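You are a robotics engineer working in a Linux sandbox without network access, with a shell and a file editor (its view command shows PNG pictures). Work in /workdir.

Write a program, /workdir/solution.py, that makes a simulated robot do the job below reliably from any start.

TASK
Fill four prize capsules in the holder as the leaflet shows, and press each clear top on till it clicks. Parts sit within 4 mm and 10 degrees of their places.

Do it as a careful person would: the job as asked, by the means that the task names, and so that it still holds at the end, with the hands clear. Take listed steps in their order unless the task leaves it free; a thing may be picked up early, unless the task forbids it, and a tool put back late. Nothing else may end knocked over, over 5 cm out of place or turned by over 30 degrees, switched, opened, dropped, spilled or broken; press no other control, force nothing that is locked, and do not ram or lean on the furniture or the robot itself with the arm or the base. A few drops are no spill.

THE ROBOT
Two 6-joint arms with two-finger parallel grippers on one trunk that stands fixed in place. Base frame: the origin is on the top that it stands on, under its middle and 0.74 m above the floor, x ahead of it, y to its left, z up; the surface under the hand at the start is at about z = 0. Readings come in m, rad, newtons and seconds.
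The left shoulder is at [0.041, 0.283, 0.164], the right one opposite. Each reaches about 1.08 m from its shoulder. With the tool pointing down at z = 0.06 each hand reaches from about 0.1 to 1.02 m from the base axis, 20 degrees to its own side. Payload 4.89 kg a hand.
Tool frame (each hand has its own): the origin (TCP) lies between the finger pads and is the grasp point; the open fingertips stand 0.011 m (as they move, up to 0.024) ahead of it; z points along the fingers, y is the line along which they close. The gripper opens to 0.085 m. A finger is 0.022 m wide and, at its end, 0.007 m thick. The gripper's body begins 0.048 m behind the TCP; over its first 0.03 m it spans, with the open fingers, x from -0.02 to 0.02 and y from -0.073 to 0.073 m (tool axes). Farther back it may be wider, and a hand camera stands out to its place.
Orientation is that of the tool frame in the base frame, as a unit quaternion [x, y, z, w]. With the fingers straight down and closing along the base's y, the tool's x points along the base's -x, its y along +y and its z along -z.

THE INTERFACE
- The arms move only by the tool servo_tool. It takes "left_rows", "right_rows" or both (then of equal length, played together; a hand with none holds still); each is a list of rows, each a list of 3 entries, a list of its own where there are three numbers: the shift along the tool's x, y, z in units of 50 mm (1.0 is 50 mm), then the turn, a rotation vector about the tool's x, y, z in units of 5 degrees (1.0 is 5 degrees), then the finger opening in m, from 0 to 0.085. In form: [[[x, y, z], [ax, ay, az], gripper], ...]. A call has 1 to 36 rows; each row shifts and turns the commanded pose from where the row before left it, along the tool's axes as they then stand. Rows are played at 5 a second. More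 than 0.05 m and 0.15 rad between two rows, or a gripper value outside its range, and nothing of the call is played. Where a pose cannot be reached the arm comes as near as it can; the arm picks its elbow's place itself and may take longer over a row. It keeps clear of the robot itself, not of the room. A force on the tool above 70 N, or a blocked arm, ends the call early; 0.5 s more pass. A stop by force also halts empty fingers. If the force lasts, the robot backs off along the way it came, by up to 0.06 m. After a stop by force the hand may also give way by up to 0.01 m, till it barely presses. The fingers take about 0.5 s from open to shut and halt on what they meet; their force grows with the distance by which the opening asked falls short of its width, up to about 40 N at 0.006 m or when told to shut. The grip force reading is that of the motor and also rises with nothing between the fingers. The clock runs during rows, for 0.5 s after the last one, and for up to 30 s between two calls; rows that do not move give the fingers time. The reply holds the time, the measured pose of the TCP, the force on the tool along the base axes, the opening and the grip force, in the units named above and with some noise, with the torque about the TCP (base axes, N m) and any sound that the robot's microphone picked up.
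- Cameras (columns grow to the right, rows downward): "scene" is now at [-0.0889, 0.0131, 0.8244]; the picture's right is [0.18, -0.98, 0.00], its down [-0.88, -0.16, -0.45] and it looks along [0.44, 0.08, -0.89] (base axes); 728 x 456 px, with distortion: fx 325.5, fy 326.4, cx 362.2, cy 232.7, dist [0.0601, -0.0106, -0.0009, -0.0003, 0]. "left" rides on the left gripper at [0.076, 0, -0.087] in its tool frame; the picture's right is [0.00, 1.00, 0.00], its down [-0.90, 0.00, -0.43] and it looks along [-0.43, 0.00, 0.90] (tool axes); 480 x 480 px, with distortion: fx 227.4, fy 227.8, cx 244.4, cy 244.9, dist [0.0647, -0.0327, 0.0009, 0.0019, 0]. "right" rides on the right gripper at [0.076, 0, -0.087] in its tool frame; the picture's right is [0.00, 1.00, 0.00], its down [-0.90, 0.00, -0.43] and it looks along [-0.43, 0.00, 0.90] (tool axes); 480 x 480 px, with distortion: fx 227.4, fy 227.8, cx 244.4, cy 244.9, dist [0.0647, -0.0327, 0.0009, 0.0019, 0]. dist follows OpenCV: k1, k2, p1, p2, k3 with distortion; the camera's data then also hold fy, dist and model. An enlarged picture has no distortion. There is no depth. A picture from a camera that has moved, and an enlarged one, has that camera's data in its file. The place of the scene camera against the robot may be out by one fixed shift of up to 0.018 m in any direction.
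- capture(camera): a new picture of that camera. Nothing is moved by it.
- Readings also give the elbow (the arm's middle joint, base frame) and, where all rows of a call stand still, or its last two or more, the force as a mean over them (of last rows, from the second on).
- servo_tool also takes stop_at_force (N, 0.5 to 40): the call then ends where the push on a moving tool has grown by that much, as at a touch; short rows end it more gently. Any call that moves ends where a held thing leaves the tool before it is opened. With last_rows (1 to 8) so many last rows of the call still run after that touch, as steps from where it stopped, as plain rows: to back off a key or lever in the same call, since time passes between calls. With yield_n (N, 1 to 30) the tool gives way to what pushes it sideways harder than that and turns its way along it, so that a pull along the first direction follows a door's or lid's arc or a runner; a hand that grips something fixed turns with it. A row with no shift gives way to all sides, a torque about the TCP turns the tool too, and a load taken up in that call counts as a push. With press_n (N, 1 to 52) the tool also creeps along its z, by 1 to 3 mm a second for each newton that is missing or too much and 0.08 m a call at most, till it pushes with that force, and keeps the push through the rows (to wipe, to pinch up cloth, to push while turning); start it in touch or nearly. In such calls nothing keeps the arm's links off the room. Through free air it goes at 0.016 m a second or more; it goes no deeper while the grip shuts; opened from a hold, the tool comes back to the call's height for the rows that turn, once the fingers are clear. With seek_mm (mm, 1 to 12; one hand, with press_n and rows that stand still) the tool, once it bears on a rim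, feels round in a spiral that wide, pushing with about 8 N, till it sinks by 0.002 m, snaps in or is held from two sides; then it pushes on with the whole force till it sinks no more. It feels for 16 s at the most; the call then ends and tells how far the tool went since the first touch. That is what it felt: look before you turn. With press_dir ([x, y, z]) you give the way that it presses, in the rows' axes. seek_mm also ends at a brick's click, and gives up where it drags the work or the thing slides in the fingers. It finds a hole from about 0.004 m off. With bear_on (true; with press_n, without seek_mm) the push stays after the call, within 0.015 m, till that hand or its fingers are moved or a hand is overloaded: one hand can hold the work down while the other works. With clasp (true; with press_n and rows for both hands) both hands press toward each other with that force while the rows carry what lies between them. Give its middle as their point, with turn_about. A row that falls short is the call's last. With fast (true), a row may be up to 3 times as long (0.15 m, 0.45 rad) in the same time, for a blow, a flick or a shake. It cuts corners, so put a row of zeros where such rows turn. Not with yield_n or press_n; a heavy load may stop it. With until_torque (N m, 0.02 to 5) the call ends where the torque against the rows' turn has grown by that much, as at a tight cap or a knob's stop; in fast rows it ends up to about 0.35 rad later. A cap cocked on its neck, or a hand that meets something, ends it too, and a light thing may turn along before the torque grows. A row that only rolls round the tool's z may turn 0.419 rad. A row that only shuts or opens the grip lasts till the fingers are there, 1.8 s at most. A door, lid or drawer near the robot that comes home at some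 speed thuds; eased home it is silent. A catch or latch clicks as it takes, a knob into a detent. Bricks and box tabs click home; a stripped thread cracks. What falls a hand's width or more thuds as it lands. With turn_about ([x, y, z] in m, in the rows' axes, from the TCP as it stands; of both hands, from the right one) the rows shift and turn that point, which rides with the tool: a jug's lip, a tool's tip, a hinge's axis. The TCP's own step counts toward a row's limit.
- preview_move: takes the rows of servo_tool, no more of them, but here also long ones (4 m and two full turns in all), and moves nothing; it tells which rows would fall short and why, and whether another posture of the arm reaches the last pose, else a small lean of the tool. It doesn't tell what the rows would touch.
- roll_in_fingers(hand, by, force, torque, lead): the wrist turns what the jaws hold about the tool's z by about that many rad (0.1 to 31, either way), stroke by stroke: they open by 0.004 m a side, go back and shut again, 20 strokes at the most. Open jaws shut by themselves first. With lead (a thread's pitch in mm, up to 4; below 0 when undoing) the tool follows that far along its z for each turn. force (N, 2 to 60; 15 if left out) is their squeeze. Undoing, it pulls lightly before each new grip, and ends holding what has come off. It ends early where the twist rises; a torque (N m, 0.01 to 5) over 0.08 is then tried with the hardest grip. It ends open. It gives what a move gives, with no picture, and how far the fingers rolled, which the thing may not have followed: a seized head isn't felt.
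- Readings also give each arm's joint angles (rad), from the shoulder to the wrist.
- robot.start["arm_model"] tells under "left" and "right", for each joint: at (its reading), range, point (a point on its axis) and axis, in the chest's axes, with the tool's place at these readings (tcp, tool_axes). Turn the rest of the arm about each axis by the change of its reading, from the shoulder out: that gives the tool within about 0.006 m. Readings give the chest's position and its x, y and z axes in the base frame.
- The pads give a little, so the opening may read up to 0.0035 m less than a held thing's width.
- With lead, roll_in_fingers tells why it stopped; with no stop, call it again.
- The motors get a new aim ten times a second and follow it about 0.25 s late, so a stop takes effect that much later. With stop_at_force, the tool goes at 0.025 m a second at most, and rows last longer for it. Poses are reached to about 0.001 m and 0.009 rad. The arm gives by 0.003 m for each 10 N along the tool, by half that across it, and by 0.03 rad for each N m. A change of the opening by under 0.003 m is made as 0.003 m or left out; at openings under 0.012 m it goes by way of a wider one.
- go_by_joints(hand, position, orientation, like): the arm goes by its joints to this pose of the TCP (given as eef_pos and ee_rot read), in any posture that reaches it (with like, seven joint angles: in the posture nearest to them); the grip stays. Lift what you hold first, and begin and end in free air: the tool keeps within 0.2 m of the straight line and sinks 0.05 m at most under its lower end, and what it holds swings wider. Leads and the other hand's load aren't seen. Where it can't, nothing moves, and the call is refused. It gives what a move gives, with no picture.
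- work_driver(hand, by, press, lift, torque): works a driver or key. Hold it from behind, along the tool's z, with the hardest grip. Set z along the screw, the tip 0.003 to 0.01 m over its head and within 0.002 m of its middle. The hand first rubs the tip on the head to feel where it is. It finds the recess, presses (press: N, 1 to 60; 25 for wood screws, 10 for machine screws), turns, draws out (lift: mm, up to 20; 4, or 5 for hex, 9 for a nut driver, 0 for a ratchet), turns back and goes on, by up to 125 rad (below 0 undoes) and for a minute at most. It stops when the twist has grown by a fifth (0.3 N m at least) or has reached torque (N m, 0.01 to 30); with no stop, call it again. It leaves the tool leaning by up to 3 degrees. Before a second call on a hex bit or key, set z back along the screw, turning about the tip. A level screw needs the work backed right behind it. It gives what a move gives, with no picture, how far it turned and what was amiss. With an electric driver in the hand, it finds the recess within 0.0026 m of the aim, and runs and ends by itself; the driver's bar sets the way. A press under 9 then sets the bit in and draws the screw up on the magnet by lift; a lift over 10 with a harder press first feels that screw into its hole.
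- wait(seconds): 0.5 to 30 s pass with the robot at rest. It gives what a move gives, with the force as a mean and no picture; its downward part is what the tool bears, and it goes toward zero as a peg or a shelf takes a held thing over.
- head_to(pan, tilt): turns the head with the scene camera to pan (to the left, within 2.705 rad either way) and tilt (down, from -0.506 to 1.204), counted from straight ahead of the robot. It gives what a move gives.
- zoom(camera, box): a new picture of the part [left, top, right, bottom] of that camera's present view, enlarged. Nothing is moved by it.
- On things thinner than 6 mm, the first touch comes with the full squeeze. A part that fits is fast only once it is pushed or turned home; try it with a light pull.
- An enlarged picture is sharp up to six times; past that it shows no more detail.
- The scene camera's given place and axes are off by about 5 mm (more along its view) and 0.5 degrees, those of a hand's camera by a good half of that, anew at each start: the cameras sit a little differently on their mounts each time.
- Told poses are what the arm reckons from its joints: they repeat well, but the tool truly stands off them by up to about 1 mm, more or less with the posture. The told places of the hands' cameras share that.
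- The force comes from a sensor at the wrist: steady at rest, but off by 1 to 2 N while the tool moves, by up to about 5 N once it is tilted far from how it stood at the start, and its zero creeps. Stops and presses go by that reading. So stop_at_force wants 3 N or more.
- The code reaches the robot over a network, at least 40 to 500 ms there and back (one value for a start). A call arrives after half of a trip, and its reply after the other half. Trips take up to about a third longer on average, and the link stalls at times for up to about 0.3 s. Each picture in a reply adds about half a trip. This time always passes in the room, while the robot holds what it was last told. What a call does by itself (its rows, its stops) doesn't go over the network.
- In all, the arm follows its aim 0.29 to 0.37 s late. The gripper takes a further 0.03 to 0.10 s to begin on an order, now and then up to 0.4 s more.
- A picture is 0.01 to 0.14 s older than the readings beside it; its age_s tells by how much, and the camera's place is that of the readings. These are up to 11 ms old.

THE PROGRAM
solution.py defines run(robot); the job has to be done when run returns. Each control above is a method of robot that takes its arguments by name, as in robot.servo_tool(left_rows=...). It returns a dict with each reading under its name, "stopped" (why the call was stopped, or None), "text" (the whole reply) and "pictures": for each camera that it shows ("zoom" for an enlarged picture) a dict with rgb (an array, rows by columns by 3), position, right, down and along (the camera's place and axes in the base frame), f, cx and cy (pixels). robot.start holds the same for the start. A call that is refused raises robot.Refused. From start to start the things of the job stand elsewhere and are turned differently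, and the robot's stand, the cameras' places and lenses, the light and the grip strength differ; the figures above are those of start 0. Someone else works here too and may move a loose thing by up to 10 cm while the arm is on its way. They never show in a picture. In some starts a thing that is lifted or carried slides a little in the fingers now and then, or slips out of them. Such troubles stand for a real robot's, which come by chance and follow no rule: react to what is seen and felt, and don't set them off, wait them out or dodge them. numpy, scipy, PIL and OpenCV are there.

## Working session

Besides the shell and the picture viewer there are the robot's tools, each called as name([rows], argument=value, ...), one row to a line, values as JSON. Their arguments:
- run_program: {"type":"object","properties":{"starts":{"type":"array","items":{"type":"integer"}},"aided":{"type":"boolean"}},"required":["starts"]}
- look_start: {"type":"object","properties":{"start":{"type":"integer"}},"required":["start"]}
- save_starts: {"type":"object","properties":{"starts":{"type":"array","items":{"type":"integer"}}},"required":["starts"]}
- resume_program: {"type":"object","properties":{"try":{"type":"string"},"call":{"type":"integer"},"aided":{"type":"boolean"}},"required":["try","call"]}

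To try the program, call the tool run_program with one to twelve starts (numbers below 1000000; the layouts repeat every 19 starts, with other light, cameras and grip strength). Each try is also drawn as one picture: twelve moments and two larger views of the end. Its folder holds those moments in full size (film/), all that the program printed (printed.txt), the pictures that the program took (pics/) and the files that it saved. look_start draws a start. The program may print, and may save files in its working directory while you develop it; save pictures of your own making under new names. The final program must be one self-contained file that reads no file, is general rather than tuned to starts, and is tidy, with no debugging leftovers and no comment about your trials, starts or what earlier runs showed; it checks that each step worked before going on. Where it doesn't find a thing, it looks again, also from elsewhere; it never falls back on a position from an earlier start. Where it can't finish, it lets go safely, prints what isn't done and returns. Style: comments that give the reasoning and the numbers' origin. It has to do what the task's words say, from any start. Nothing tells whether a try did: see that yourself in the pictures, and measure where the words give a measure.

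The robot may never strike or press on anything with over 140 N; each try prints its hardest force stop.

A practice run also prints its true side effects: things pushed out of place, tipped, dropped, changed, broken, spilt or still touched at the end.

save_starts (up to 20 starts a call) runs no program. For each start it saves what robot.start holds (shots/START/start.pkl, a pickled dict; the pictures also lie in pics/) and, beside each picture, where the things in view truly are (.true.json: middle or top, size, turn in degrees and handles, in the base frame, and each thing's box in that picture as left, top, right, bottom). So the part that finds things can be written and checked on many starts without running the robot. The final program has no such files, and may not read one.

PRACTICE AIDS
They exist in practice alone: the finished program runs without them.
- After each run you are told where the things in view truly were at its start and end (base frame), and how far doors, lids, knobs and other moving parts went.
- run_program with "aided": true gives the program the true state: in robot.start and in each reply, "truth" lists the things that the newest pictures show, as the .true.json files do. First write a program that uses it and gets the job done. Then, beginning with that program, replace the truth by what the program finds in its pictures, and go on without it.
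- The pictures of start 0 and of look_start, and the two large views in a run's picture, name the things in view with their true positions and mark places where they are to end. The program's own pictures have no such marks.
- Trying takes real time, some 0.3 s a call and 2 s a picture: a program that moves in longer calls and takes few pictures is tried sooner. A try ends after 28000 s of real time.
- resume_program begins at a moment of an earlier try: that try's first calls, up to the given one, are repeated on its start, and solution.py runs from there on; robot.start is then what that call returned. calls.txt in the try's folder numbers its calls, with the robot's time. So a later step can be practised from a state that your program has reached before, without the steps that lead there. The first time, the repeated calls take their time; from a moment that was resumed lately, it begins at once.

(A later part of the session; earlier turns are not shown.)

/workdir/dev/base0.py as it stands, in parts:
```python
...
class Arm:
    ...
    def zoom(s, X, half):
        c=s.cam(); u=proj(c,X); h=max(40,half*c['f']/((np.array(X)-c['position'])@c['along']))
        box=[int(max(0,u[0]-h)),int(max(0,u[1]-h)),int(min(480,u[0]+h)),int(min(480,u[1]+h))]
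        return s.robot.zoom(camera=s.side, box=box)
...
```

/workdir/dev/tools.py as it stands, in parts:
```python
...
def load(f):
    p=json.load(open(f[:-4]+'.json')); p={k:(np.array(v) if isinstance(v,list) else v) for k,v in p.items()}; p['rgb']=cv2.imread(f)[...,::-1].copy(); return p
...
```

View /workdir/tmp/a.png

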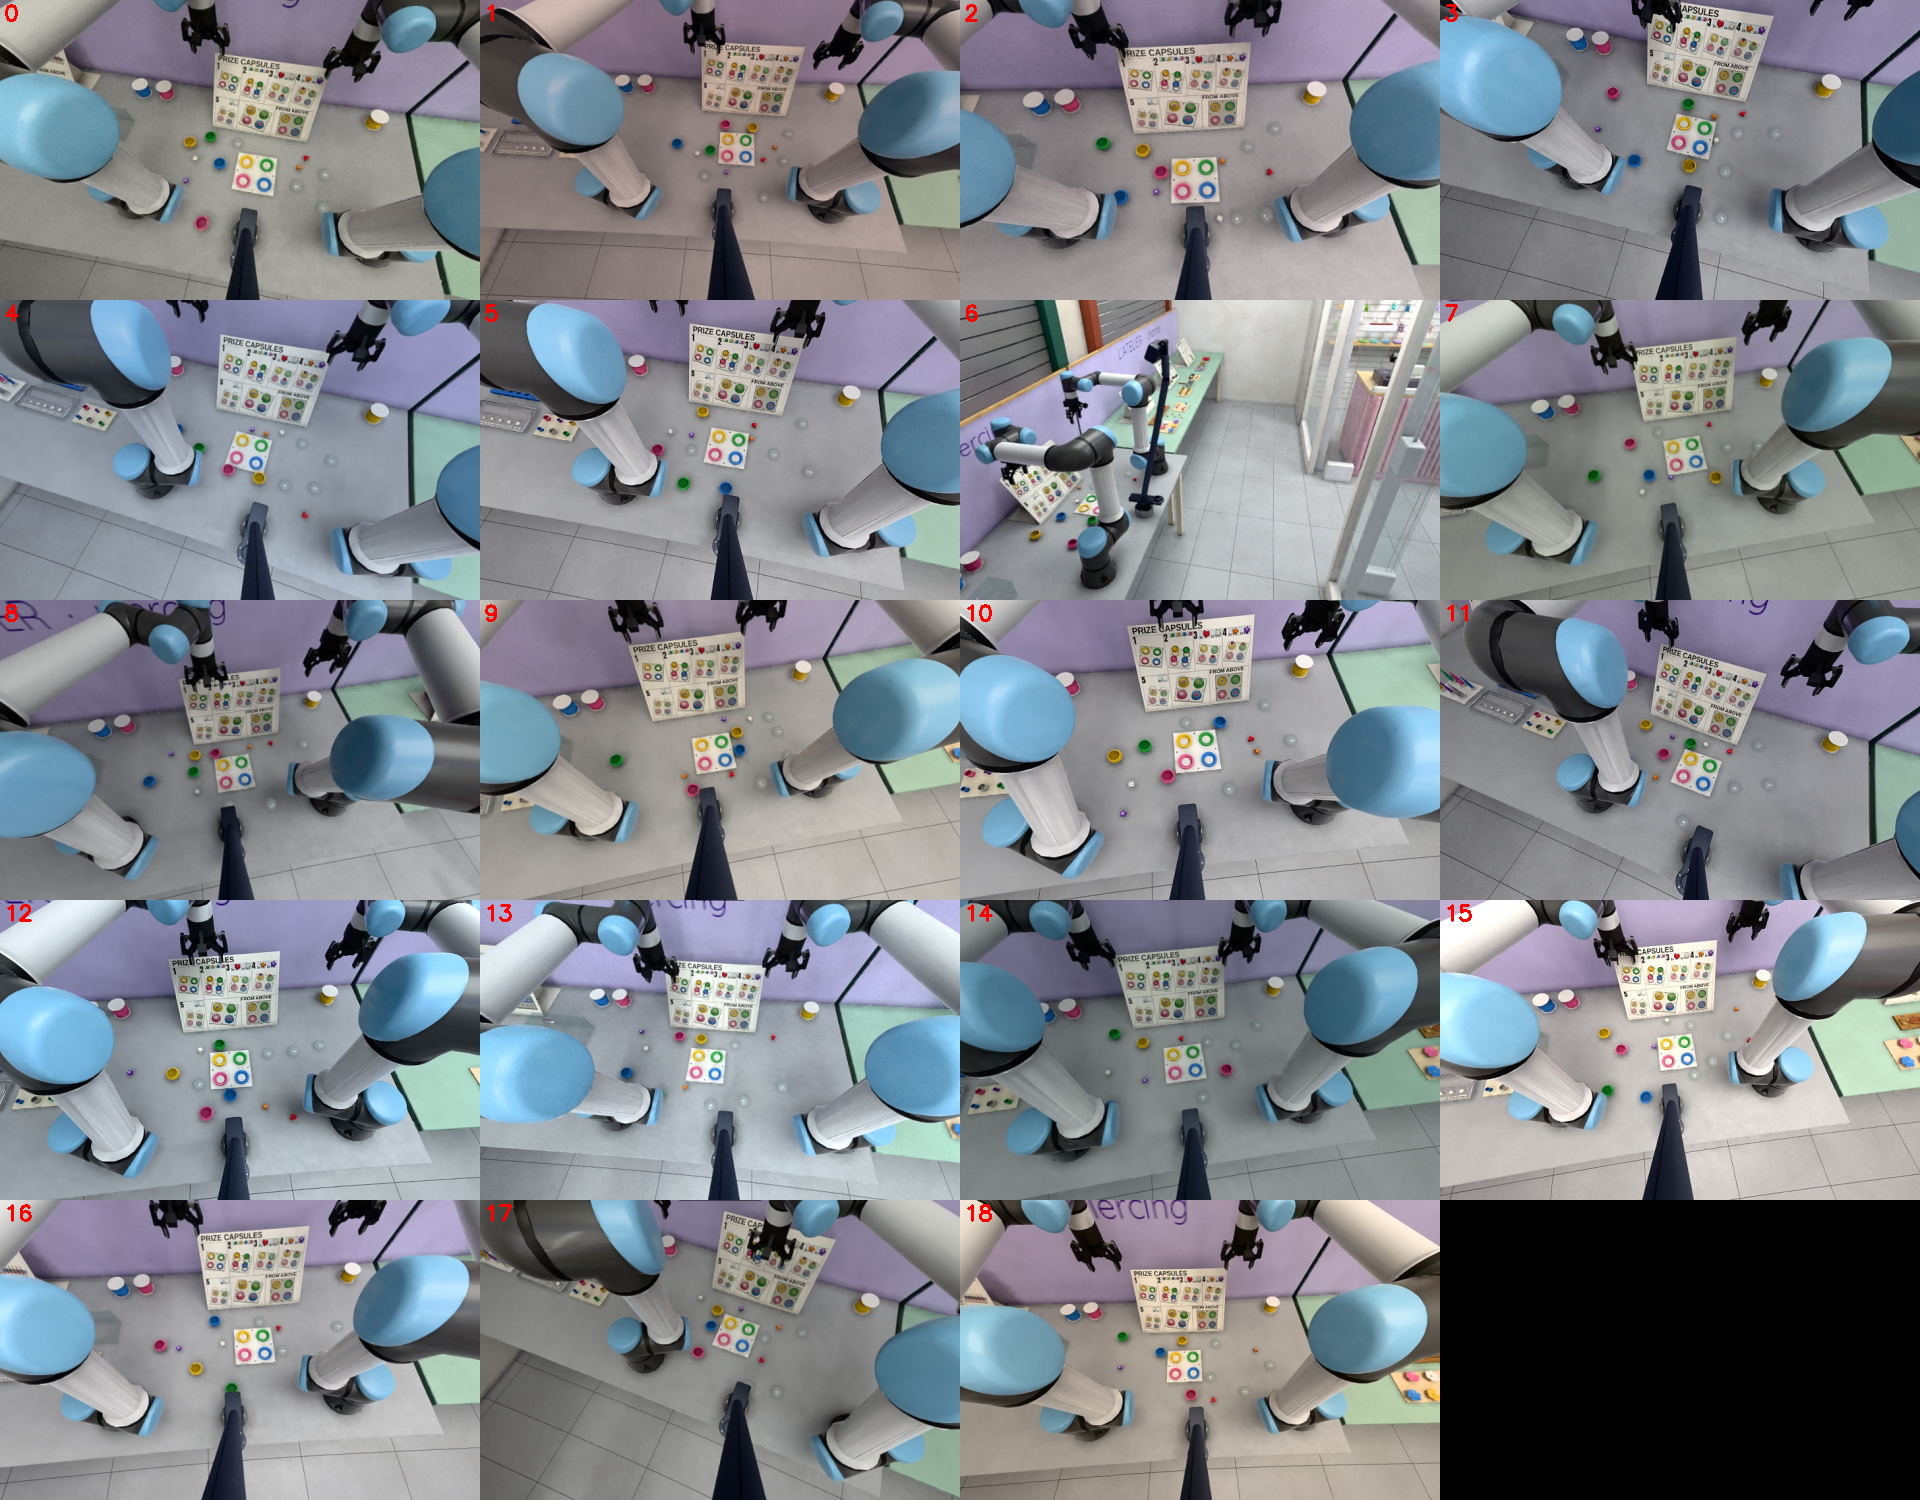

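```bash
cd /workdir; cat runs/003_start0/pics/010_left.json; echo; cat runs/003_start0/pics/011_zoom.json; echo; python - <<'E'
import pickle
for k in (0,6):
    s=pickle.load(open(f'shots/{k}/start.pkl','rb'))
    print(s.keys()); print({a:b for a,b in s['pictures']['left'].items() if a!='rgb'})
    print(str(s['arm_model'])[:900])
E
cat runs/012_start8/calls.txt | head -12; ls -la --time-style=full-iso runs/012_start*/printed.txt runs/012_start*/pics/000_left.png
```

```text
{"position": [0.1844, 0.2547, 0.1373], "right": [0.0026, 1.0, -0.002], "down": [0.902, -0.0015, 0.4317], "along": [0.4317, -0.0031, -0.902], "f": 227.4, "cx": 244.4, "cy": 244.9, "fy": 227.8, "dist": [0.0647, -0.0327, 0.0009, 0.0019, 0], "model": "radial", "age_s": 0.119}
{"position": [0.1844, 0.2546, 0.1373], "right": [0.0027, 1.0, -0.0008], "down": [0.902, -0.0021, 0.4316], "along": [0.4316, -0.0019, -0.902], "f": 1366.9, "cx": 242.5, "cy": 138.0, "age_s": 0.133}
dict_keys(['stopped', 'text', 'time_s', 'left_eef_pos', 'left_ee_rot', 'left_force', 'left_moment', 'left_finger_gap', 'left_grip_force', 'left_joint angles', 'left_elbow', 'right_eef_pos', 'right_ee_rot', 'right_force', 'right_moment', 'right_finger_gap', 'right_grip_force', 'right_joint angles', 'right_elbow', 'chest position', 'chest axes', 'head pan, tilt', 'pictures', 'arm_model'])
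{'position': array([0.4403, 0.2215, 0.4101]), 'right': array([0.0026, 1.    , 0.001 ]), 'down': array([ 0.9021, -0.0028,  0.4315]), 'along': array([ 4.315e-01, -1.000e-04, -9.021e-01]), 'f': 227.4, 'cx': 244.4, 'cy': 244.9, 'fy': 227.8, 'dist': array([ 0.0647, -0.0327,  0.0009,  0.0019,  0.    ]), 'model': 'radial', 'age_s': 0.128}
{'left': {'at': [0.13875, -0.02932, 0.0, 1.66016, 1.63101, 1.57097, 0.1384], 'range': [[-2.96706, 2.96706], [-1.65806, 1.95477], [0.0, 0.0], [0.03491, 2.86234], [-1.15192, 4.76475], [-2.96706, 2.96706], [-3.05433, 3.05433]], 'point': [[0.06, 0.42, 0.0], [0.0409, 0.2833, 0.0], [0.0409, 0.2833, 0.0], [0.0467, 0.4148, 0.4249], [0.4342, 0.3607, 0.4013], [0.4166, 0.2349, 0.4013], [0.5157, 0.2211, 0.3014]], 'axis': [[0.0, 0.0, -1.0], [0.1383, 0.9904, 0.0], [0.0, 0.0, 0.0], [0.1383, 0.9904, 0.0], [-0.1383, -0.9904, 0.0], [0.9904, -0.1383, 0.0003], [-0.0003, -0.0002, 1.0]], 'slides': [False, False, False, False, False, False, False], 'tcp': [0.5157, 0.2211, 0.1593], 'tool_axes': [[-1.0, 0.0004, -0.0003], [0.0004, 1.0, 0.0002], [0.0003, 0.0002, -1.0]]}, 'right': {'at': [0.12671, -0.03368, 0.0, 1.74795, 1.71426, 1.57027, 0.12758], 'range': [[-2.96706, 2.96706], [-1.65806, 1.95477], [0.0, 0.0], [0.
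dict_keys(['stopped', 'text', 'time_s', 'left_eef_pos', 'left_ee_rot', 'left_force', 'left_moment', 'left_finger_gap', 'left_grip_force', 'left_joint angles', 'left_elbow', 'right_eef_pos', 'right_ee_rot', 'right_force', 'right_moment', 'right_finger_gap', 'right_grip_force', 'right_joint angles', 'right_elbow', 'chest position', 'chest axes', 'pictures', 'arm_model'])
{'position': array([0.4528, 0.1879, 0.3828]), 'right': array([3.1e-03, 1.0e+00, 3.0e-04]), 'down': array([ 0.9021, -0.0029,  0.4314]), 'along': array([ 0.4314, -0.0011, -0.9021]), 'f': 227.4, 'cx': 244.4, 'cy': 244.9, 'fy': 227.8, 'dist': array([ 0.0647, -0.0327,  0.0009,  0.0019,  0.    ]), 'model': 'radial', 'age_s': 0.072}
{'left': {'at': [0.20211, 0.03979, 0.0, 1.66068, 1.70187, 1.5701, 0.20159], 'range': [[-2.96706, 2.96706], [-1.65806, 1.95477], [0.0, 0.0], [0.03491, 2.86234], [-1.15192, 4.76475], [-2.96706, 2.96706], [-3.05433, 3.05433]], 'point': [[0.06, 0.42, 0.0], [0.0323, 0.2848, 0.0], [0.0323, 0.2848, 0.0], [0.0751, 0.4098, 0.4247], [0.4559, 0.3317, 0.374], [0.4304, 0.2073, 0.374], [0.5285, 0.1871, 0.2742]], 'axis': [[0.0, 0.0, -1.0], [0.2008, 0.9796, 0.0], [0.0, 0.0, 0.0], [0.2008, 0.9796, 0.0], [-0.2008, -0.9796, 0.0], [0.9796, -0.2008, 0.0014], [-0.0013, 0.001, 1.0]], 'slides': [False, False, False, False, False, False, False], 'tcp': [0.5287, 0.187, 0.1321], 'tool_axes': [[-1.0, 0.0007, -0.0013], [0.0007, 1.0, -0.001], [0.0013, -0.001, -1.0]]}, 'right': {'at': [-0.25272, -0.00209, 0.0, 1.65091, 1.64899, 1.57045, -0.25133], 'range': [[-2.96706, 2.96706], [-1.65806, 1.95477], [0.0, 0.0], [0.0349
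1 2.0 s servo_tool
2 3.7 s servo_tool
3 3.7 s capture
4 5.6 s servo_tool
5 5.7 s capture
6 6.5 s servo_tool
7 6.6 s capture
8 7.9 s servo_tool
9 8.9 s servo_tool
10 11.0 s servo_tool
11 12.0 s servo_tool
12 13.4 s servo_tool
-rw-r--r-- 1 agent agent 329072 1970-01-01 00:00:00.000000000 +0000 runs/012_start27/pics/000_left.png
-rw-r--r-- 1 agent agent    389 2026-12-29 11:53:34.840594630 +0000 runs/012_start27/printed.txt
-rw-r--r-- 1 agent agent 353124 1970-01-01 00:00:00.000000000 +0000 runs/012_start46/pics/000_left.png
-rw-r--r-- 1 agent agent    385 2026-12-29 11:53:34.388594611 +0000 runs/012_start46/printed.txt
-rw-r--r-- 1 agent agent 316083 1970-01-01 00:00:00.000000000 +0000 runs/012_start65/pics/000_left.png
-rw-r--r-- 1 agent agent    388 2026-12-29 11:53:38.948594804 +0000 runs/012_start65/printed.txt
-rw-r--r-- 1 agent agent 297229 1970-01-01 00:00:00.000000000 +0000 runs/012_start8/pics/000_left.png
-rw-r--r-- 1 agent agent    388 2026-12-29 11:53:27.980594341 +0000 runs/012_start8/printed.txt
```

```bash
mkdir -p /workdir/dev && cd /workdir/dev && cat > a_head.py <<'E'
"""Fill four prize capsules in their holder, as the leaflet shows, and click the tops on.

The leaflet's steps: each cup on the ring of its own colour; heart into blue, die into
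pink; star into green, flower into yellow; a clear top on each.

The hand cameras do all the seeing.  A survey from above finds holder, leaflet and parts,
and the holder's rings then serve to calibrate each camera.  Every part is measured from
close by before it is gripped, again in the fingers, and once more where it has been put.

Lengths are in metres and angles in radians, in the base frame unless said otherwise.
"""
import itertools

import cv2
import numpy as np
from scipy.ndimage import map_coordinates
from scipy.optimize import least_squares, minimize
from scipy.spatial.transform import Rotation

UP = np.array([0.0, 0.0, 1.0])

# ------------------------------------------------------------------ what is to be built
# Sizes were measured on the parts with the hand cameras and the fingers.

# The holder's frame: x points from the pink and blue rings to the yellow and green ones.
RINGS = {'green': (0.042, -0.042), 'yellow': (0.042, 0.042),
         'blue': (-0.042, -0.042), 'pink': (-0.042, 0.042)}
PRIZES = {'heart': 'blue', 'die': 'pink', 'star': 'green', 'flower': 'yellow'}
PLATE_HALF, PLATE_TOP = 0.083, 0.008
RING_INSIDE, RING_OUTSIDE, RING_TOP = 0.0162, 0.02875, 0.015
CUP_RADIUS, CUP_HEIGHT, CUP_FLOOR, LIP_INSIDE = 0.025, 0.028, 0.004, 0.019
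TOP_RADIUS, TOP_HEIGHT = 0.0255, 0.027
TOP_SEAT = 0.031                 # height of a top's rim as it lies loose on its cup
LEAFLET_HALF, LEAFLET_BACK, LEAFLET_HEIGHT = 0.21, 0.193, 0.265


class Trouble(Exception):
    """A step did not work; the caller may try it anew."""


def wrapped(angle, period=2 * np.pi):
    """The angle brought to within half a period of zero."""
    return (angle + period / 2) % period - period / 2


def about_z(angle):
    return Rotation.from_rotvec(angle * UP).as_matrix()


def heading(angle):
    """Level unit vectors at these angles."""
    return np.stack([np.cos(angle), np.sin(angle), np.zeros_like(angle)], -1)


def length(vectors):
    return np.sqrt((vectors * vectors).sum(-1))

E
cat > c_move.py <<'E'

# ------------------------------------------------------------------ the arms and their room
# A pose is [x, y, z, yaw, pitch]: the TCP, the turn of the hand about the vertical (not
# wrapped, so that it tells how far the wrist is wound) and its lean about the closing line.

ARM_BASE = np.array([0.06, 0.42, 0.164])    # the left shoulder's hub, from arm_model
CAMERA_PLACE = np.array([0.076, 0.0, -0.087])
CAMERA_AXES = np.array([[0.0, -0.902, -0.4315], [1.0, 0.0, 0.0], [0.0, -0.4315, 0.902]])


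def tool_axes(poses):
    """The tool's x, y and z as columns, for one pose or many."""
    yaw, pitch = poses[..., 3], poses[..., 4, None]
    ahead = heading(yaw)
    return np.stack([np.sin(pitch) * UP - np.cos(pitch) * ahead, heading(yaw + np.pi / 2),
                     -np.cos(pitch) * UP - np.sin(pitch) * ahead], -1)


def pose_with(local, point, yaw, pitch=0.0):
    """The pose that puts a point of the tool frame on a point of the room."""
    pose = np.array([0.0, 0.0, 0.0, yaw, pitch])
    pose[:3] = point - tool_axes(pose) @ local
    return pose


def backed(pose, distance):
    """The pose drawn back along the fingers."""
    return np.r_[pose[:3] - distance * tool_axes(pose)[:, 2], pose[3:]]


def raised(pose, height):
    return pose + [0.0, 0.0, height, 0.0, 0.0]


def fingertip(gap):
    """How far the fingertips stand ahead of the TCP: they swing on links of 57 mm."""
    return np.sqrt(0.057 ** 2 - (gap / 2 - 0.0052) ** 2) - 0.0321


def arm_links(side, poses):
    """The links as capsules (end, end, radius), and the room in rad to the joints' limits.

    Lengths and limits are those of arm_model, in the elbow-up posture that the arms keep.
    The right arm is worked out as the left one's mirror image.
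    """
    poses = poses * [1, side, 1, side, 1]
    tcp, axes = poses[:, :3], tool_axes(poses)
    fingers = axes[:, :, 2]
    wrist = tcp - 0.242 * fingers - ARM_BASE
    radius = length(wrist[:, :2])
    swing = np.arctan2(wrist[:, 1], wrist[:, 0]) + np.arcsin(np.minimum(1, 0.134 / radius))
    out, across = heading(swing), heading(swing + np.pi / 2)
    hinge = np.cross(fingers, across)
    hinge /= length(hinge)[:, None]
    target = wrist - 0.1 * hinge
    reach, rise = (target * out).sum(1), target[:, 2]
    bend = np.arccos(np.clip((reach ** 2 + rise ** 2 - 0.425 ** 2 - 0.392 ** 2)
                             / (2 * 0.425 * 0.392), -1, 1))
    lift = np.arctan2(reach, rise) - np.arctan2(0.392 * np.sin(bend), 0.425 + 0.392 * np.cos(bend))
    nod = lift + bend + np.pi / 2 - np.arctan2((hinge * out).sum(1), hinge[:, 2])
    roll = np.arctan2((axes[:, :, 1] * hinge).sum(1), -(axes[:, :, 0] * hinge).sum(1))
    roll = poses[:, 3] - swing + wrapped(roll - poses[:, 3] + swing)
    slack = np.min([2.862 - bend, bend - 0.3, lift + 1.65, 4.76 - nod, 3.054 - abs(roll),
                    2.0 - abs(swing), 10 * (radius - 0.145)], 0)
    hub = ARM_BASE + 0 * out
    elbow = hub + 0.425 * (np.sin(lift)[:, None] * out + np.cos(lift)[:, None] * UP)
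    knee = hub + target
    links = {'base': (hub * [1, 1, 0], hub + 0.02 * UP, 0.06),
             'shoulder': (hub - 0.038 * across, hub - 0.158 * across, 0.06),
             'upper arm': (hub - 0.138 * across, elbow - 0.138 * across, 0.05),
             'elbow': (elbow - 0.027 * across, elbow - 0.147 * across, 0.055),
             'forearm': (elbow - 0.007 * across, knee + 0.127 * across, 0.038),
             'wrist 1': (knee + 0.147 * across, knee + 0.007 * across, 0.04),
             'wrist 2': (knee - 0.01 * hinge, knee + 0.11 * hinge, 0.04),
             'wrist 3': (hub + wrist - 0.02 * fingers, tcp - 0.11 * fingers, 0.04)}
    mirror = np.array([1, side, 1])
    return {name: (a * mirror, b * mirror, r) for name, (a, b, r) in links.items()}, slack


def hand_balls(gap):
    """The hand as balls [x, y, z, radius] of the tool frame: (fingers, all the rest)."""
    tip = fingertip(gap)
    fingers, body = [], [[0.08, 0, -0.097, 0.024], [0.055, 0, -0.115, 0.012],
                         [-0.04, 0, -0.095, 0.02], [0, 0, -0.11, 0.04]]
    for s in (-1, 1):
        # A finger is 22 mm wide, 7 mm thick at its end and 13 mm from 6 mm up.
        fingers += [[x, s * (gap / 2 + y), tip - back, 0.004] for x in (-0.008, 0, 0.008)
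                    for y, back in ((0.004, 0.004), (0.010, 0.010), (0.010, 0.020), (0.010, 0.030))]
        body += [[0, s * (gap / 2 + 0.019), tip - 0.048, 0.016], [0, s * (gap / 4 + 0.04), -0.05, 0.016],
                 [0, s * 0.056, -0.075, 0.016], [0, s * 0.022, -0.07, 0.026]]
    return np.array(fingers), np.array(body)


def to_capsule(points, a, b, radius):
    a, along = np.atleast_2d(a)[:, None], np.atleast_2d(b - a)[:, None]
    share = np.clip(((points - a) * along).sum(-1) / (along * along).sum(-1), 0, 1)
    return length(points - a - share[..., None] * along) - radius


def to_box(points, middle, half):
    beyond = abs(points - middle) - half
    return length(np.maximum(beyond, 0)) + np.minimum(beyond.max(-1), 0)


def to_post(points, place, radius, top):
    aside, above = length(points[..., :2] - place[:2]) - radius, points[..., 2] - top
    return np.where((aside > 0) & (above > 0), np.hypot(aside, above), np.maximum(aside, above))


def to_mast(points):
    """The camera mast between the arms: its foot, its bracket and its leaning pole."""
    return np.min([to_post(points, np.zeros(2), 0.05, 0.042),
                   to_box(points, [-0.0175, 0, 0.0965], [0.0925, 0.027, 0.0085]),
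                   to_capsule(points, 0.1 * UP, np.array([-0.14, 0, 0.75]), 0.02)], 0)


class Hand:
    """One arm with its gripper and camera."""

    def __init__(self, robot, name, table):
        self.robot, self.name, self.table = robot, name, table
        self.side = 1 if name == 'left' else -1
        self.mount = np.zeros(6)    # how the camera truly sits against its told place
        self.holder = None          # [x, y, yaw] as this arm finds it; the arms differ by 1 mm
        self.load = None            # a ball of the tool frame round what is held
        self.clicks = 0
        self.pose = np.zeros(5)
        self.aim = np.eye(3)        # the commanded tool axes
        self.take(robot.start)
        self.opening = min(self.gap, 0.085)

    def take(self, reply):
        """Notes the readings, and counts further rows from where the tool really is."""
        def read(key):
            return reply[f'{self.name}_{key}']
        self.place, self.force = np.array(read('eef_pos')), np.array(read('force'))
        self.axes = Rotation.from_quat(read('ee_rot')).as_matrix()
        self.gap, self.squeeze = read('finger_gap'), read('grip_force')
        self.clicks += any('snap' in line or 'click' in line
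                           for line in reply['text'].splitlines() if line.startswith('heard'))
        self.pose = np.r_[self.place, self.pose[3:]]
        # Turns are reached to 0.009 rad; beyond that the arm has fallen short of its aim.
        if Rotation.from_matrix(self.aim.T @ self.axes).magnitude() > 0.015:
            joints = read('joint angles')
            wound = self.side * (joints[6] - joints[0])
            yaw = np.arctan2(-self.axes[0, 1], self.axes[1, 1])
            self.pose[3:] = wound + wrapped(yaw - wound), np.arctan2(self.axes[2, 0], -self.axes[2, 2])
            self.aim = self.axes

    def play(self, *poses, gap=None, step=0.04, still=2, **options):
        """Goes straight through the poses and settles.  Returns why it stopped early, or None."""
        self.opening = float(self.opening if gap is None else gap)
        rows = []
        place, axes = self.place, self.aim
        for start, end in zip((self.pose,) + poses, poses):
            turn = abs(end[3:] - start[3:]).sum()
            count = int(np.ceil(max(length(end[:3] - start[:3]) / step, turn / 0.13, 1)))
            for pose in np.linspace(start, end, count + 1)[1:]:
                new_axes = tool_axes(pose)
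                spin = Rotation.from_matrix(axes.T @ new_axes).as_rotvec(degrees=True)
                rows.append(([((pose[:3] - place) @ axes / 0.05).tolist(), (spin / 5).tolist(),
                              self.opening], pose))
                place, axes = pose[:3], new_axes
        rows += [([[0, 0, 0], [0, 0, 0], self.opening], None)] * still
        for first in range(0, len(rows), 36):
            batch = rows[first:first + 36]
            reply = self.robot.servo_tool(**{f'{self.name}_rows': [row for row, _ in batch]}, **options)
            for pose in [pose for _, pose in batch if pose is not None][-1:]:
                self.pose, self.aim = pose, tool_axes(pose)
            self.take(reply)
            if reply['stopped']:
                break
        return reply['stopped']

    def set_gap(self, gap):
        return self.play(gap=gap, still=4)

    def room(self, poses, gap, ignore=()):
        """For each pose, the room that is left beyond the safety margins; below 0 it is blocked."""
        poses = np.atleast_2d(poses)
        links, slack = arm_links(self.side, poses)
        fingers, body = hand_balls(gap)
        balls = np.vstack([fingers, body] + ([] if self.load is None else [self.load]))
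        hand = poses[:, None, :3] + np.einsum('nij,kj->nki', tool_axes(poses), balls[:, :3])
        hand_radius = balls[:, 3]
        arm = np.concatenate([np.linspace(*links[name][:2], 5, axis=1)
                              for name in ('wrist 1', 'wrist 2', 'wrist 3', 'forearm')], 1)
        both = np.concatenate([hand, arm], 1)
        radius = np.r_[hand_radius, np.full(arm.shape[1], 0.04)]
        # The controller refuses to come within about 0.04 of the robot's own links.
        spans = [to_capsule(hand, *links['forearm']) - hand_radius - 0.04,
                 to_mast(both) - radius - 0.012,
                 self.table.to_leaflet(both) - radius - 0.006,
                 self.table.to_things(hand, ignore) - hand_radius - 0.002,
                 hand[:, len(fingers):len(fingers) + len(body), 2] - body[:, 3] - 0.008]
        spans += [(to_capsule(both, *links[name]) - radius - 0.04)[:, :-5]
                  for name in ('base', 'shoulder', 'upper arm')]
        other = self.table.hands[self.side > 0]
        spans += [to_capsule(both, *link) - radius - 0.045
                  for link in arm_links(other.side, other.pose[None])[0].values()]
        return np.min([span.min(1) for span in spans] + [0.1 * (slack - 0.08)], 0)

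    def clear_between(self, start, end, gap, ignore=()):
        """Whether the straight way is free; leaving a tight spot is allowed."""
        count = 3 + int(max(length(end[:3] - start[:3]) / 0.01, abs(end[3:] - start[3:]).sum() / 0.12))
        room = self.room(np.linspace(start, end, count), gap, ignore)
        return room.min() >= min(0.0, room[0] - 0.001, room[-1] - 0.001)

    def way_to(self, goal, gap, ignore=()):
        """Poses that lead freely to the goal: straight, over a lift, or by way of open spots."""
        start = self.pose
        ways = [[goal]]
        for height in (0.075, 0.11, 0.16):
            ways.append([raised(pose, max(0.0, height - pose[2])) for pose in (start, goal)] + [goal])
        for x, y, height in itertools.product((0.28, 0.36, 0.2), (0.12, 0.25, 0.0, 0.38), (0.13, 0.25)):
            spot = np.array([x, self.side * y, height])
            ways.append([backed(start, 0.03), np.r_[spot, start[3:]], np.r_[spot, start[3], 0.0],
                         np.r_[spot, goal[3], 0.0], np.r_[spot, goal[3:]], backed(goal, 0.03), goal])
            ways.append([np.r_[spot, (start[3:] + goal[3:]) / 2], goal])
        for way in ways:
            if all(self.clear_between(a, b, gap, ignore) for a, b in zip([start] + way, way)):
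                return way
        return None

    def travel(self, goal, gap=None, ignore=()):
        """Goes to a pose in free air, gently when something is held."""
        held = self.load is not None
        way = self.way_to(goal, self.gap if held else max(self.gap, gap or 0.0), ignore)
        if way is None:
            raise Trouble(f'the {self.name} hand finds no free way')
        stopped = self.play(*way, gap=gap, step=0.025 if held else 0.04)
        if stopped or length(self.place - goal[:3]) > 0.005 or abs(self.pose[3:] - goal[3:]).max() > 0.03:
            raise Trouble(f'the {self.name} hand did not arrive ({stopped or "out of reach"})')

    def land(self, goal):
        """Goes along the fingers to the goal, feeling for obstacles.  Returns whether it got there.

        The arm ignores steps under about 1 mm, so the last 6 mm are one fresh step,
        counted from the measured pose; that lands within about 0.5 mm.
        """
        for _ in range(3):
            if (self.play(backed(goal, 0.006), step=0.004, stop_at_force=5)
                    or self.play(goal, step=0.002, stop_at_force=5)):
                return False
            if length(self.place - goal[:3]) < 0.0008:
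                break
        return length(self.place - goal[:3]) < 0.002

    def withdraw(self, distance):
        self.play(backed(self.pose, distance), step=0.015)

    def park(self):
        """Out to the side, so that even this arm's shoulder is turned out of the other's way."""
        spot = np.array([0.3, self.side * 0.6, 0.33, 0.0, 0.0])
        if length(self.place - spot[:3]) > 0.02:
            self.travel(spot)

    def look(self, point=None, radius=None):
        """A picture: the whole view, or an enlargement of that radius round a point."""
        if point is None:
            return View(self.robot.capture(camera=self.name)['pictures'][self.name], self)
        lens = dict(self.robot.start['pictures'][self.name], position=self.place + self.axes @ CAMERA_PLACE)
        lens.update(zip(('right', 'down', 'along'), (self.axes @ CAMERA_AXES).T))
        whole = View(lens, self)
        pixels = whole.pixels(point + radius * np.vstack([whole.axes.T[:2], -whole.axes.T[:2]]))
        # A box of a sixth of the picture gives all the sharpness there is.
        size = np.array(whole.rgb.shape[1::-1])
        half = np.clip(np.ptp(pixels, axis=0).max() / 2, size.min() / 12, size.min() / 2)
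        middle = np.clip(pixels.mean(0), half, size - half)
        box = np.r_[middle - half, middle + half].round().astype(int).tolist()
        return View(self.robot.zoom(camera=self.name, box=box)['pictures']['zoom'], self)
E
cd /workdir; grep -h "heard" runs/0*/printed.txt | head -3; grep -h -i "left the\|short" runs/0*/printed.txt | cut -c1-400 | head -5
```

```text
   TEXT ['heard: snap']
[0.159, 0.264, 0.025] 0.12 {'stopped': None, 'left hand would fall short': "row 2, 3 (row 2: the arm would meet the robot's body; short by 0.04 m and 0.0 rad; no clear posture reaches the last pose from here; it does with the tool turned by [0.192, -0.192, 0.0] rad about the base axes)", 'pictures': {}}
left hand would fall short: row 2, 3 (row 2: the arm would meet the robot's body; short by 0.04 m and 0.0 rad; no clear posture reaches the last pose from here; it does with the tool turned by [0.192, -0.192, 0.0] rad about the base axes)
[0.159, 0.264, 0.025] 0.14 {'stopped': None, 'left hand would fall short': "row 2, 3 (row 2: the arm would meet the robot's body; short by 0.03 m and 0.367 rad; no clear posture reaches the last pose from here; it does with the tool turned by [0.105, -0.244, 0.0] rad about the base axes)", 'pictures': {}}
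[0.1, 0.0, 0.025] 0.13 {'stopped': None, 'left hand would fall short': "row 3 (row 3: the arm would meet the robot's body; short by 0.035 m and 0.0 rad; no clear posture reaches the last pose from here; it does with the tool turned by [-0.192, 0.192, 0.0] rad about the base axes)", 'pictures': {}}
[0.1, 0.0, 0.025] 0.12 {'stopped': None, 'left hand would fall short': 'row 3 (row 3: joint 6 at its end (1 is at the shoulder); short by 0.043 m and 0.017 rad; no clear posture reaches the last pose from here)', 'pictures': {}}
```

```bash
cd /workdir/dev && python - <<'E'
s=open('c_move.py').read()
old=s[s.index("        rows = []\n        place, axes = self.place, self.aim"):s.index("        rows += [([[0, 0, 0], [0, 0, 0], self.opening], None)] * still")]
new='''        rows = []
        place, axes = self.place, self.aim
        for start, end in zip((self.pose,) + poses, poses):
            turn = abs(end[3:] - start[3:]).sum()
            count = int(np.ceil(max(length(end[:3] - start[:3]) / step, turn / 0.13, 1)))
            for pose in np.linspace(start, end, count + 1)[1:]:
                spin = Rotation.from_matrix(axes.T @ tool_axes(pose)).as_rotvec(degrees=True)
                shift = (pose[:3] - place) @ axes
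                parts = 1 + int(length(spin) / 8.4)     # a row may turn 8.6 degrees
                rows += [([(shift * (part == 0) / 0.05).tolist(), (spin / parts / 5).tolist(),
                           self.opening], pose) for part in range(parts)]
                place, axes = pose[:3], tool_axes(pose)
'''
open('c_move.py','w').write(s.replace(old,new))
E
cat > b1_view.py <<'E'

# ------------------------------------------------------------------ pictures

# Hue in degrees, as (middle, half width), once the camera's colour cast is taken out.
HUES = {'yellow': (49, 13), 'green': (125, 35), 'blue': (210, 22), 'pink': (338, 16),
        'heart': (355, 16), 'star': (27, 13), 'flower': (282, 25)}
WAYS = heading(np.arange(60) * np.pi / 30)[:, :2]


def ramp(values, low, high):
    return np.clip((values - low) / (high - low), 0, 1)


def blurred(image, sigma):
    return cv2.GaussianBlur(image, (0, 0), sigma)


def sampled(image, pixels):
    pixels = pixels.astype(np.float32)
    return cv2.remap(image, pixels[..., 0], pixels[..., 1], cv2.INTER_LINEAR,
                     borderMode=cv2.BORDER_REPLICATE)


def saturation(image):
    """The 0.08 keeps the grain of nearly black places from counting as colour."""
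    return np.ptp(image, axis=2) / (image.max(2) + 0.08)


def likeness(image, colour):
    """From 0 to 1: how well each pixel shows one of the parts' colours."""
    middle, half = HUES[colour]
    off = abs(wrapped(cv2.cvtColor(image, cv2.COLOR_RGB2HSV)[..., 0] - middle, 360))
    return ramp(off, half + 3, half - 3) * ramp(saturation(image), 0.15, 0.35)


class View:
    """A hand camera's picture, with the camera's place corrected for its mount."""

    def __init__(self, picture, hand):
        self.picture, self.hand, self.rgb = picture, hand, picture['rgb']
        self.told_axes = Rotation.from_matrix(
            np.column_stack([picture[key] for key in ('right', 'down', 'along')])).as_matrix()
        self.use_mount(hand.mount)

    def use_mount(self, mount):
        self.place = self.picture['position'] + self.told_axes @ mount[:3]
        self.axes = self.told_axes @ cv2.Rodrigues(mount[3:])[0]
        return self

    def image(self):
        """RGB in which the grey table has no colour and a brightness of about 0.7."""
        return (self.rgb * (0.7 / self.hand.grey)).astype(np.float32)

    def pixels(self, points):
        lens = self.picture
        local = (points - self.place) @ self.axes
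        flat = local[..., :2] / np.maximum(local[..., 2:], 1e-3)
        if 'dist' in lens:
            k1, k2, p1, p2, _ = lens['dist']
            x, y = flat[..., 0], flat[..., 1]
            r2 = np.minimum(x * x + y * y, 2.5)     # the lens model folds back beyond the corners
            flat = flat * (1 + k1 * r2 + k2 * r2 * r2)[..., None] + np.stack(
                [2 * p1 * x * y + p2 * (r2 + 2 * x * x), 2 * p2 * x * y + p1 * (r2 + 2 * y * y)], -1)
        return flat * [lens['f'], lens.get('fy', lens['f'])] + [lens['cx'], lens['cy']]

    def scale(self, point):
        """Pixels to the metre at that point."""
        return self.picture['f'] / ((point - self.place) @ self.axes[:, 2])

    def inside(self, pixels, margin=2):
        return ((pixels > margin) & (pixels < np.array(self.rgb.shape[1::-1]) - 1 - margin)).all(-1)


def turned_body(*profile):
    """Points of a round body from its profile of (radius, height)."""
    spokes = heading(np.arange(120) * np.pi / 60)
    return np.vstack([radius * spokes + height * UP for radius, height in profile])


def edges_near(image, sign, pixels, reach):
    """Offsets along WAYS to the strongest edge within reach, and whether there is one.

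    With sign 1 the image must grow outward, with -1 fall; with 0 any change counts.
    """
    steps = np.linspace(-reach, reach, 2 * int(max(reach, 3)) + 1)
    strip = sampled(image, pixels[:, None] + steps[:, None] * WAYS[:, None])
    slope = np.gradient(strip.reshape(len(WAYS), len(steps), -1), steps, axis=1)
    strength = sign * slope[..., 0] if sign else length(slope)
    best = strength.argmax(1)
    inner = best.clip(1, len(steps) - 2)
    before, peak, after = (strength[np.arange(len(WAYS)), inner + k] for k in (-1, 0, 1))
    between = (before - after) / np.minimum(2 * (before - 2 * peak + after), -1e-9)
    within = ((pixels > 2) & (pixels < np.array(image.shape[1::-1]) - 3)).all(1)
    found = within & (best == inner) & (peak > 0.2 * np.percentile(peak, 75))
    return steps[inner] + between.clip(-1, 1) * (steps[1] - steps[0]), found


def fit_outlines(outlines, guess, spread, reaches):
    """Fits values so that convex outlines fall on edges of the pictures.

    An outline is (image, sign, points, project), and project(values, points) gives pixels.
    In each round the outermost points are matched with edges within reach.  The spread says
    how far the guess is trusted.  Returns the values and the share of the outlines that fits.
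    """
    values, spread = np.array(guess, float), np.array(spread, float)
    for reach in reaches:
        marks = []
        for image, sign, points, project in outlines:
            pixels = project(values, points)
            rim = (pixels @ WAYS.T).argmax(0)
            offset, found = edges_near(image, sign, pixels[rim], reach)
            marks.append((project, points[rim][found], WAYS[found],
                          ((pixels[rim] * WAYS).sum(1) + offset)[found]))

        def misses(trial):
            return np.concatenate([(project(trial, points) * ways).sum(1) - edge
                                   for project, points, ways, edge in marks])
        values = least_squares(lambda trial: np.r_[misses(trial), (trial - guess) / spread], values,
                               loss='cauchy', f_scale=max(1.0, reach / 5), x_scale=spread, max_nfev=15).x
    return values, (abs(misses(values)) < 1.5).sum() / (len(WAYS) * len(outlines))


# ------------------------------------------------------------------ the holder

def on_holder(holder, points):
    return points @ about_z(holder[2]).T + [holder[0], holder[1], 0.0]


def ring_middle(holder, colour):
    return on_holder(holder, np.r_[RINGS[colour], PLATE_TOP])


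def fit_holder(views, holder):
    """Finds the camera's mount and the holder's place together from several sides.

    A mount error turns with the wrist and the holder does not, which tells the two apart.
    """
    hole = turned_body((RING_INSIDE, PLATE_TOP))
    wall = turned_body((RING_OUTSIDE, PLATE_TOP), (RING_OUTSIDE, RING_TOP))
    outlines = []
    for view in views:
        def project(values, points, view=view):
            return view.use_mount(values[3:]).pixels(on_holder(values, points))
        image = blurred(saturation(view.image()), 0.8)
        for place in RINGS.values():
            outlines += [(image, 1, hole + np.r_[place, 0], project),
                         (image, -1, wall + np.r_[place, 0], project)]
    # The spreads are the mounts' stated errors: about 3 mm and 0.3 degrees.
    values, share = fit_outlines(outlines, np.r_[holder, np.zeros(6)],
                                 [0.02, 0.02, 0.1] + [0.003] * 3 + [0.005] * 3, (24, 12, 5, 3))
    return values[:3], values[3:], share
E
cat > x_exp1.py <<'E'

CELL=0.0015
GX,GY=np.meshgrid(np.arange(-0.1,0.64,CELL),np.arange(-0.62,0.62,CELL),indexing='ij')
def from_above(view,h):
    px=view.pixels(np.stack([GX,GY,0*GX+h],-1))
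    return sampled(view.image(),px), view.inside(px)&(px[...,1]<275)
def find_holder(views):
    best=(1,None)
    r=np.hypot(*np.mgrid[-25:26,-25:26])*CELL
    ann=(r>.018)&(r<.027); hole=r<.012; out=(r>.033)&(r<.037)
    k=(ann/ann.sum()-.6*hole/hole.sum()-.6*out/out.sum()).astype(np.float32)
    for v in views:
        im,ok=from_above(v,.012); P=[]
        for c in RINGS:
            s=cv2.filter2D((likeness(im,c)*ok).astype(np.float32),-1,k)
            pk=np.argwhere((s>.35)&(s==cv2.dilate(s,np.ones((21,21)))))
            P.append([GX[tuple(p)]+1j*GY[tuple(p)] for p in pk][:5])
        m=np.array([a+1j*b for a,b in RINGS.values()])
        for q in itertools.product(*P):
            q=np.array(q); c=q.mean(); a=np.angle(((q-c)*m.conj()).sum()); e=abs(q-c-m*np.exp(1j*a)).max()
            if e<best[0]: best=(e,np.array([c.real,c.imag,a]))
    print('holder',best); return best[1]
class Table:
    def __init__(s,robot):
        s.robot=robot; s.holder=None; s.leaflet=None; s.posts={}
        s.hands=[Hand(robot,n,s) for n in ('left','right')]
        for h in s.hands: h.grey=np.full(3,180.)
    def to_leaflet(s,P):
        if s.leaflet is None: return np.ones(P.shape[:-1])
        L=(P-[s.leaflet[0],s.leaflet[1],0])@about_z(s.leaflet[2])
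        return np.max([-.808*L[...,0]+.589*L[...,2],abs(L[...,1])-.21,L[...,2]-.265],0)
    def to_things(s,P,ignore):
        d=[np.ones(P.shape[:-1])]+[to_post(P,*p) for k,p in s.posts.items() if k not in ignore]
        if s.holder is not None and 'holder' not in ignore:
            L=(P-[s.holder[0],s.holder[1],0])@about_z(s.holder[2]); d.append(to_box(L,np.zeros(3),[.083,.083,.008]))
            d+=[to_post(L,np.array(p),RING_OUTSIDE,RING_TOP) for p in RINGS.values()]
        return np.min(d,0)
def sight(beta,dist): return CAMERA_PLACE+dist*np.array([-np.sin(beta),0,np.cos(beta)])
import pickle
LOG=[]
def truth_of(hand):
    r=hand.robot.capture(camera=hand.name); t=r['truth']; return t['things'] if isinstance(t,dict) else t
def best_pose(hand,cands,gap,ignore=(),cost=None):
    cands=np.array(cands); room=hand.room(cands,gap,ignore)
    sc=np.minimum(room,.006)-.0005*abs(cands[:,3]-hand.pose[3])-.004*abs(cands[:,4])
    sc[room<0]=-9
    return (cands[sc.argmax()] if sc.max()>-9 else None)
def setup(robot):
    T=Table(robot); views=[]; TR={}
    for h in T.hands: h.play(np.array([.36,h.side*.4,.36,0,0]))
    for h in T.hands: h.park()
    for h in T.hands:
        for p in ([.45,.38,.28,0,0],[.33,.42,.24,0,.45],[.42,.1,.28,0,0],[.21,.16,.24,0,.45]):
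            h.travel(np.array(p)*[1,h.side,1,1,1]); r=robot.capture(camera=h.name); v=View(r['pictures'][h.name],h); views.append(v)
            t=r['truth']; t=t['things'] if isinstance(t,dict) else t
            for a in t: TR[(a['name'],tuple(a['centre']))]=a
        h.grey=np.median(np.concatenate([v.rgb[:270].reshape(-1,3) for v in views[-4:]]),0); h.park()
    T.holder=find_holder(views); TR=list(TR.values())
    for i,a in enumerate(TR):
        if a['name']=='leaflet': y=np.radians(a['yaw']+90); T.leaflet=np.r_[np.array(a['centre'][:2])-.0965*heading(y)[:2],y]
        else: T.posts[i]=(np.array(a['centre']),a['size'][0]/2*1.05,a['foot_top_z'][1])
    for i,a in enumerate(TR):
        if 'cup' in a['name']:
            sc={c:0 for c in RINGS}
            for v in views:
                px=v.pixels(np.array(a['centre'])+turned_body((.02,.008)))
                if v.inside(px).all() and px[:,1].max()<275:
                    for c in RINGS: sc[c]+=sampled(likeness(v.image(),c),px[None]).mean()
            a['colour']=max(sc,key=sc.get)
    return T,TR
def calibrate(T,h):
    vs=[]; mid=np.r_[T.holder[:2],.01]
    for yaw in (-1.3,0,1.3,2.4):
        c=[pose_with(sight(.17,.19),mid,h.side*(yaw-.5+d),p) for d in (0,-.3,.3,-.6,.6) for p in (0,.2,-.2,.4)]
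        ok=h.room(np.array(c),.085)>0
        if not ok.any(): continue
        h.travel(c[ok.argmax()],gap=.085); vs.append(h.look(mid,.088))
    h.holder,h.mount,share=fit_holder(vs,T.holder); print(h.name,'cal',len(vs),np.round(h.holder,4),np.round(h.mount*1e3,1),round(share,2))
def use(T,side):
    h=T.hands[side<0]; T.hands[side>0].park()
    if h.holder is None: calibrate(T,h)
    return h
def get(h,name,near):
    t=[t for t in truth_of(h) if name in t['name']]; t.sort(key=lambda t:np.hypot(*(np.array(t['centre'][:2])-near[:2]))); return t[0]
YAWS=np.radians(np.arange(-270,271,10))
def run(robot):
    T,TR=setup(robot); t0=0
    for i,a in enumerate(TR):
        if 'cup' not in a['name']: continue
        c=np.array(a['centre']); h=use(T,1 if c[1]>-.1 else -1)
        for k in range(2):
            g=best_pose(h,[pose_with(np.array([0,0,.008]),np.r_[c[:2],.021],y,p) for y in YAWS for p in (0,.25,-.25,.5,-.5)],.064,(i,))
            h.travel(backed(g,.05),gap=.064); c=np.array(get(h,'cup',c)['centre'])
        h.look(c,.035)
        print(a['colour'],np.round(g,3),h.land(g)); h.set_gap(.048); print('gap',h.gap,h.squeeze); local=(np.r_[c[:2],0]-h.place)@h.axes
        del T.posts[i]; h.play(raised(h.pose,.045),step=.015); h.load=np.r_[local-[0,0,.014],.026]
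        ring=ring_middle(h.holder,a['colour'])
        p=best_pose(h,[pose_with(local,ring+.04*UP,y,g[4]) for y in YAWS],.064); h.travel(p); h.look(ring+.055*UP,.035); h.load=None
        print(' land',h.land(raised(p,-.0395)),h.force); h.set_gap(.062); h.withdraw(.05); t=get(h,'cup',ring); h.look(ring+.02*UP,.035)
        print(' cup',np.round((t['centre']-ring)*1e3,1),t['tilt']); T.posts[a['colour']]=(ring,.025,.036)
    for name in ('heart','dice','star','flower'):
        i,a=[(i,a) for i,a in enumerate(TR) if name in a['name']][0]; c=np.array(a['centre']); h=use(T,1 if c[1]>0 else -1)
        colour=PRIZES['die' if name=='dice' else name]; ring=ring_middle(h.holder,colour); H=a['size'][2]
        n={'heart':2,'dice':4}.get(name,10); goal=h.holder[2]-np.pi/2
        def state():
            t=get(h,name[:3],ring); e=(np.array(t['centre'])-ring)*[1,1,0]; dy=wrapped(np.radians(t['yaw'])-goal)
            print('   ',name,'off',np.round(e[:2]*1e3,1),'yaw',round(np.degrees(dy),1),'tilt',t['tilt'],t['foot_top_z']); return e,dy,t
        for k in range(3):
            yaw=np.radians(a['yaw']); turn=wrapped(goal-yaw); C=[]
            for y in yaw+np.arange(-2*n,2*n)*2*np.pi/n:
                if abs(y)>5: continue
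                g=np.r_[c[:2],H-.006+fingertip(.021),y,0]
                for tt in (turn,turn-2*np.pi,turn+2*np.pi):
                    if h.room(np.r_[ring[:2],.062,y+tt,0],.03,(colour,))[0]>0 and h.room(g,.034,(i,))[0]>0: C.append((abs(tt)+abs(y-h.pose[3]),g,tt))
            if not C: break
            _,g,tt=min(C,key=lambda c:c[0]); h.travel(backed(g,.04),gap=.034); a=get(h,name[:3],c); c=np.array(a['centre'])
        if not C: print(name,'no grip'); continue
        h.look(c,.025); h.land(g); h.set_gap(.017 if name!='dice' else .014); gap=h.gap; print(name,'gap',gap,h.squeeze); local=(np.r_[c[:2],0]-h.place)@h.axes
        del T.posts[i]; h.play(raised(h.pose,.04),step=.01); h.load=np.r_[local-[0,0,.008],.013]
        p=pose_with(local,np.r_[ring[:2],.0375-(H-.006)],g[3]+tt); h.travel(raised(p,.018)); h.look(np.r_[ring[:2],.052],.025); h.load=None
        print('  land',h.land(p),h.force,h.gap); h.set_gap(gap+.008)
        view=best_pose(h,[pose_with(sight(.1,.13),ring+.02*UP,y) for y in YAWS],.04); h.withdraw(.02); h.travel(view,gap=.04); e,dy,t=state(); h.look(ring+.02*UP,.027)
        if name=='dice': continue
        for k in range(3):
            # press and drag
            want=-e if k!=1 else heading(np.array(1.0))*.003-e; wt=-dy if k!=1 else -dy+.3
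            mv=want*min(1,.004/max(length(want),1e-9)); y=h.pose[3]
            a0=np.r_[(ring-mv/2)[:2],.027+fingertip(0),y,0]; h.travel(raised(a0,.02),gap=0.0); h.land(raised(a0,.003)); f0=h.force[2]
            st=h.play(raised(a0,-.003),step=.0007,stop_at_force=3); print('    touch',st is not None,round(h.place[2]-fingertip(0),4),np.round(h.force,1),f0); p0=h.place.copy()
            h.play(h.pose+np.r_[mv[:2],0,wt,0],step=.002 ); print('    drag',np.round(mv[:2]*1e3,1),round(np.degrees(wt)),'went',np.round((h.place-p0)*1e3,1),np.round(h.force,1))
            h.play(raised(h.pose,.025),step=.005); h.travel(view,gap=.04); e,dy,t=state(); h.look(ring+.02*UP,.027)
    for h in T.hands: h.park()
E
cat a_head.py b1_view.py c_move.py x_exp1.py > ../solution.py; cd ..; python - <<'E'
import pickle, importlib.util, numpy as np, time
spec=importlib.util.spec_from_file_location('s','solution.py'); S=importlib.util.module_from_spec(spec); spec.loader.exec_module(S)
class R: start=pickle.load(open('shots/0/start.pkl','rb'))
T=S.Table(R)
for h in T.hands: h.pose=np.array([.3,h.side*.6,.33,0,0])
for h in T.hands:
    P=np.array([[.3,.6,.33,0,0],[.45,.38,.28,0,0],[.33,.42,.24,0,.45],[.42,.1,.28,0,0],[.21,.16,.24,0,.45]])*[1,h.side,1,1,1]
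    t=time.time(); print(h.room(P,.085),[len(h.way_to(p,.085)) for p in P],time.time()-t)
E
```

```text
[0.06598998 0.07971053 0.05948141 0.09069356 0.07056795] [1, 1, 1, 1, 1] 0.021060705184936523
[0.06598998 0.07971053 0.05948141 0.09069356 0.07056795] [1, 1, 1, 1, 1] 0.01961970329284668
```

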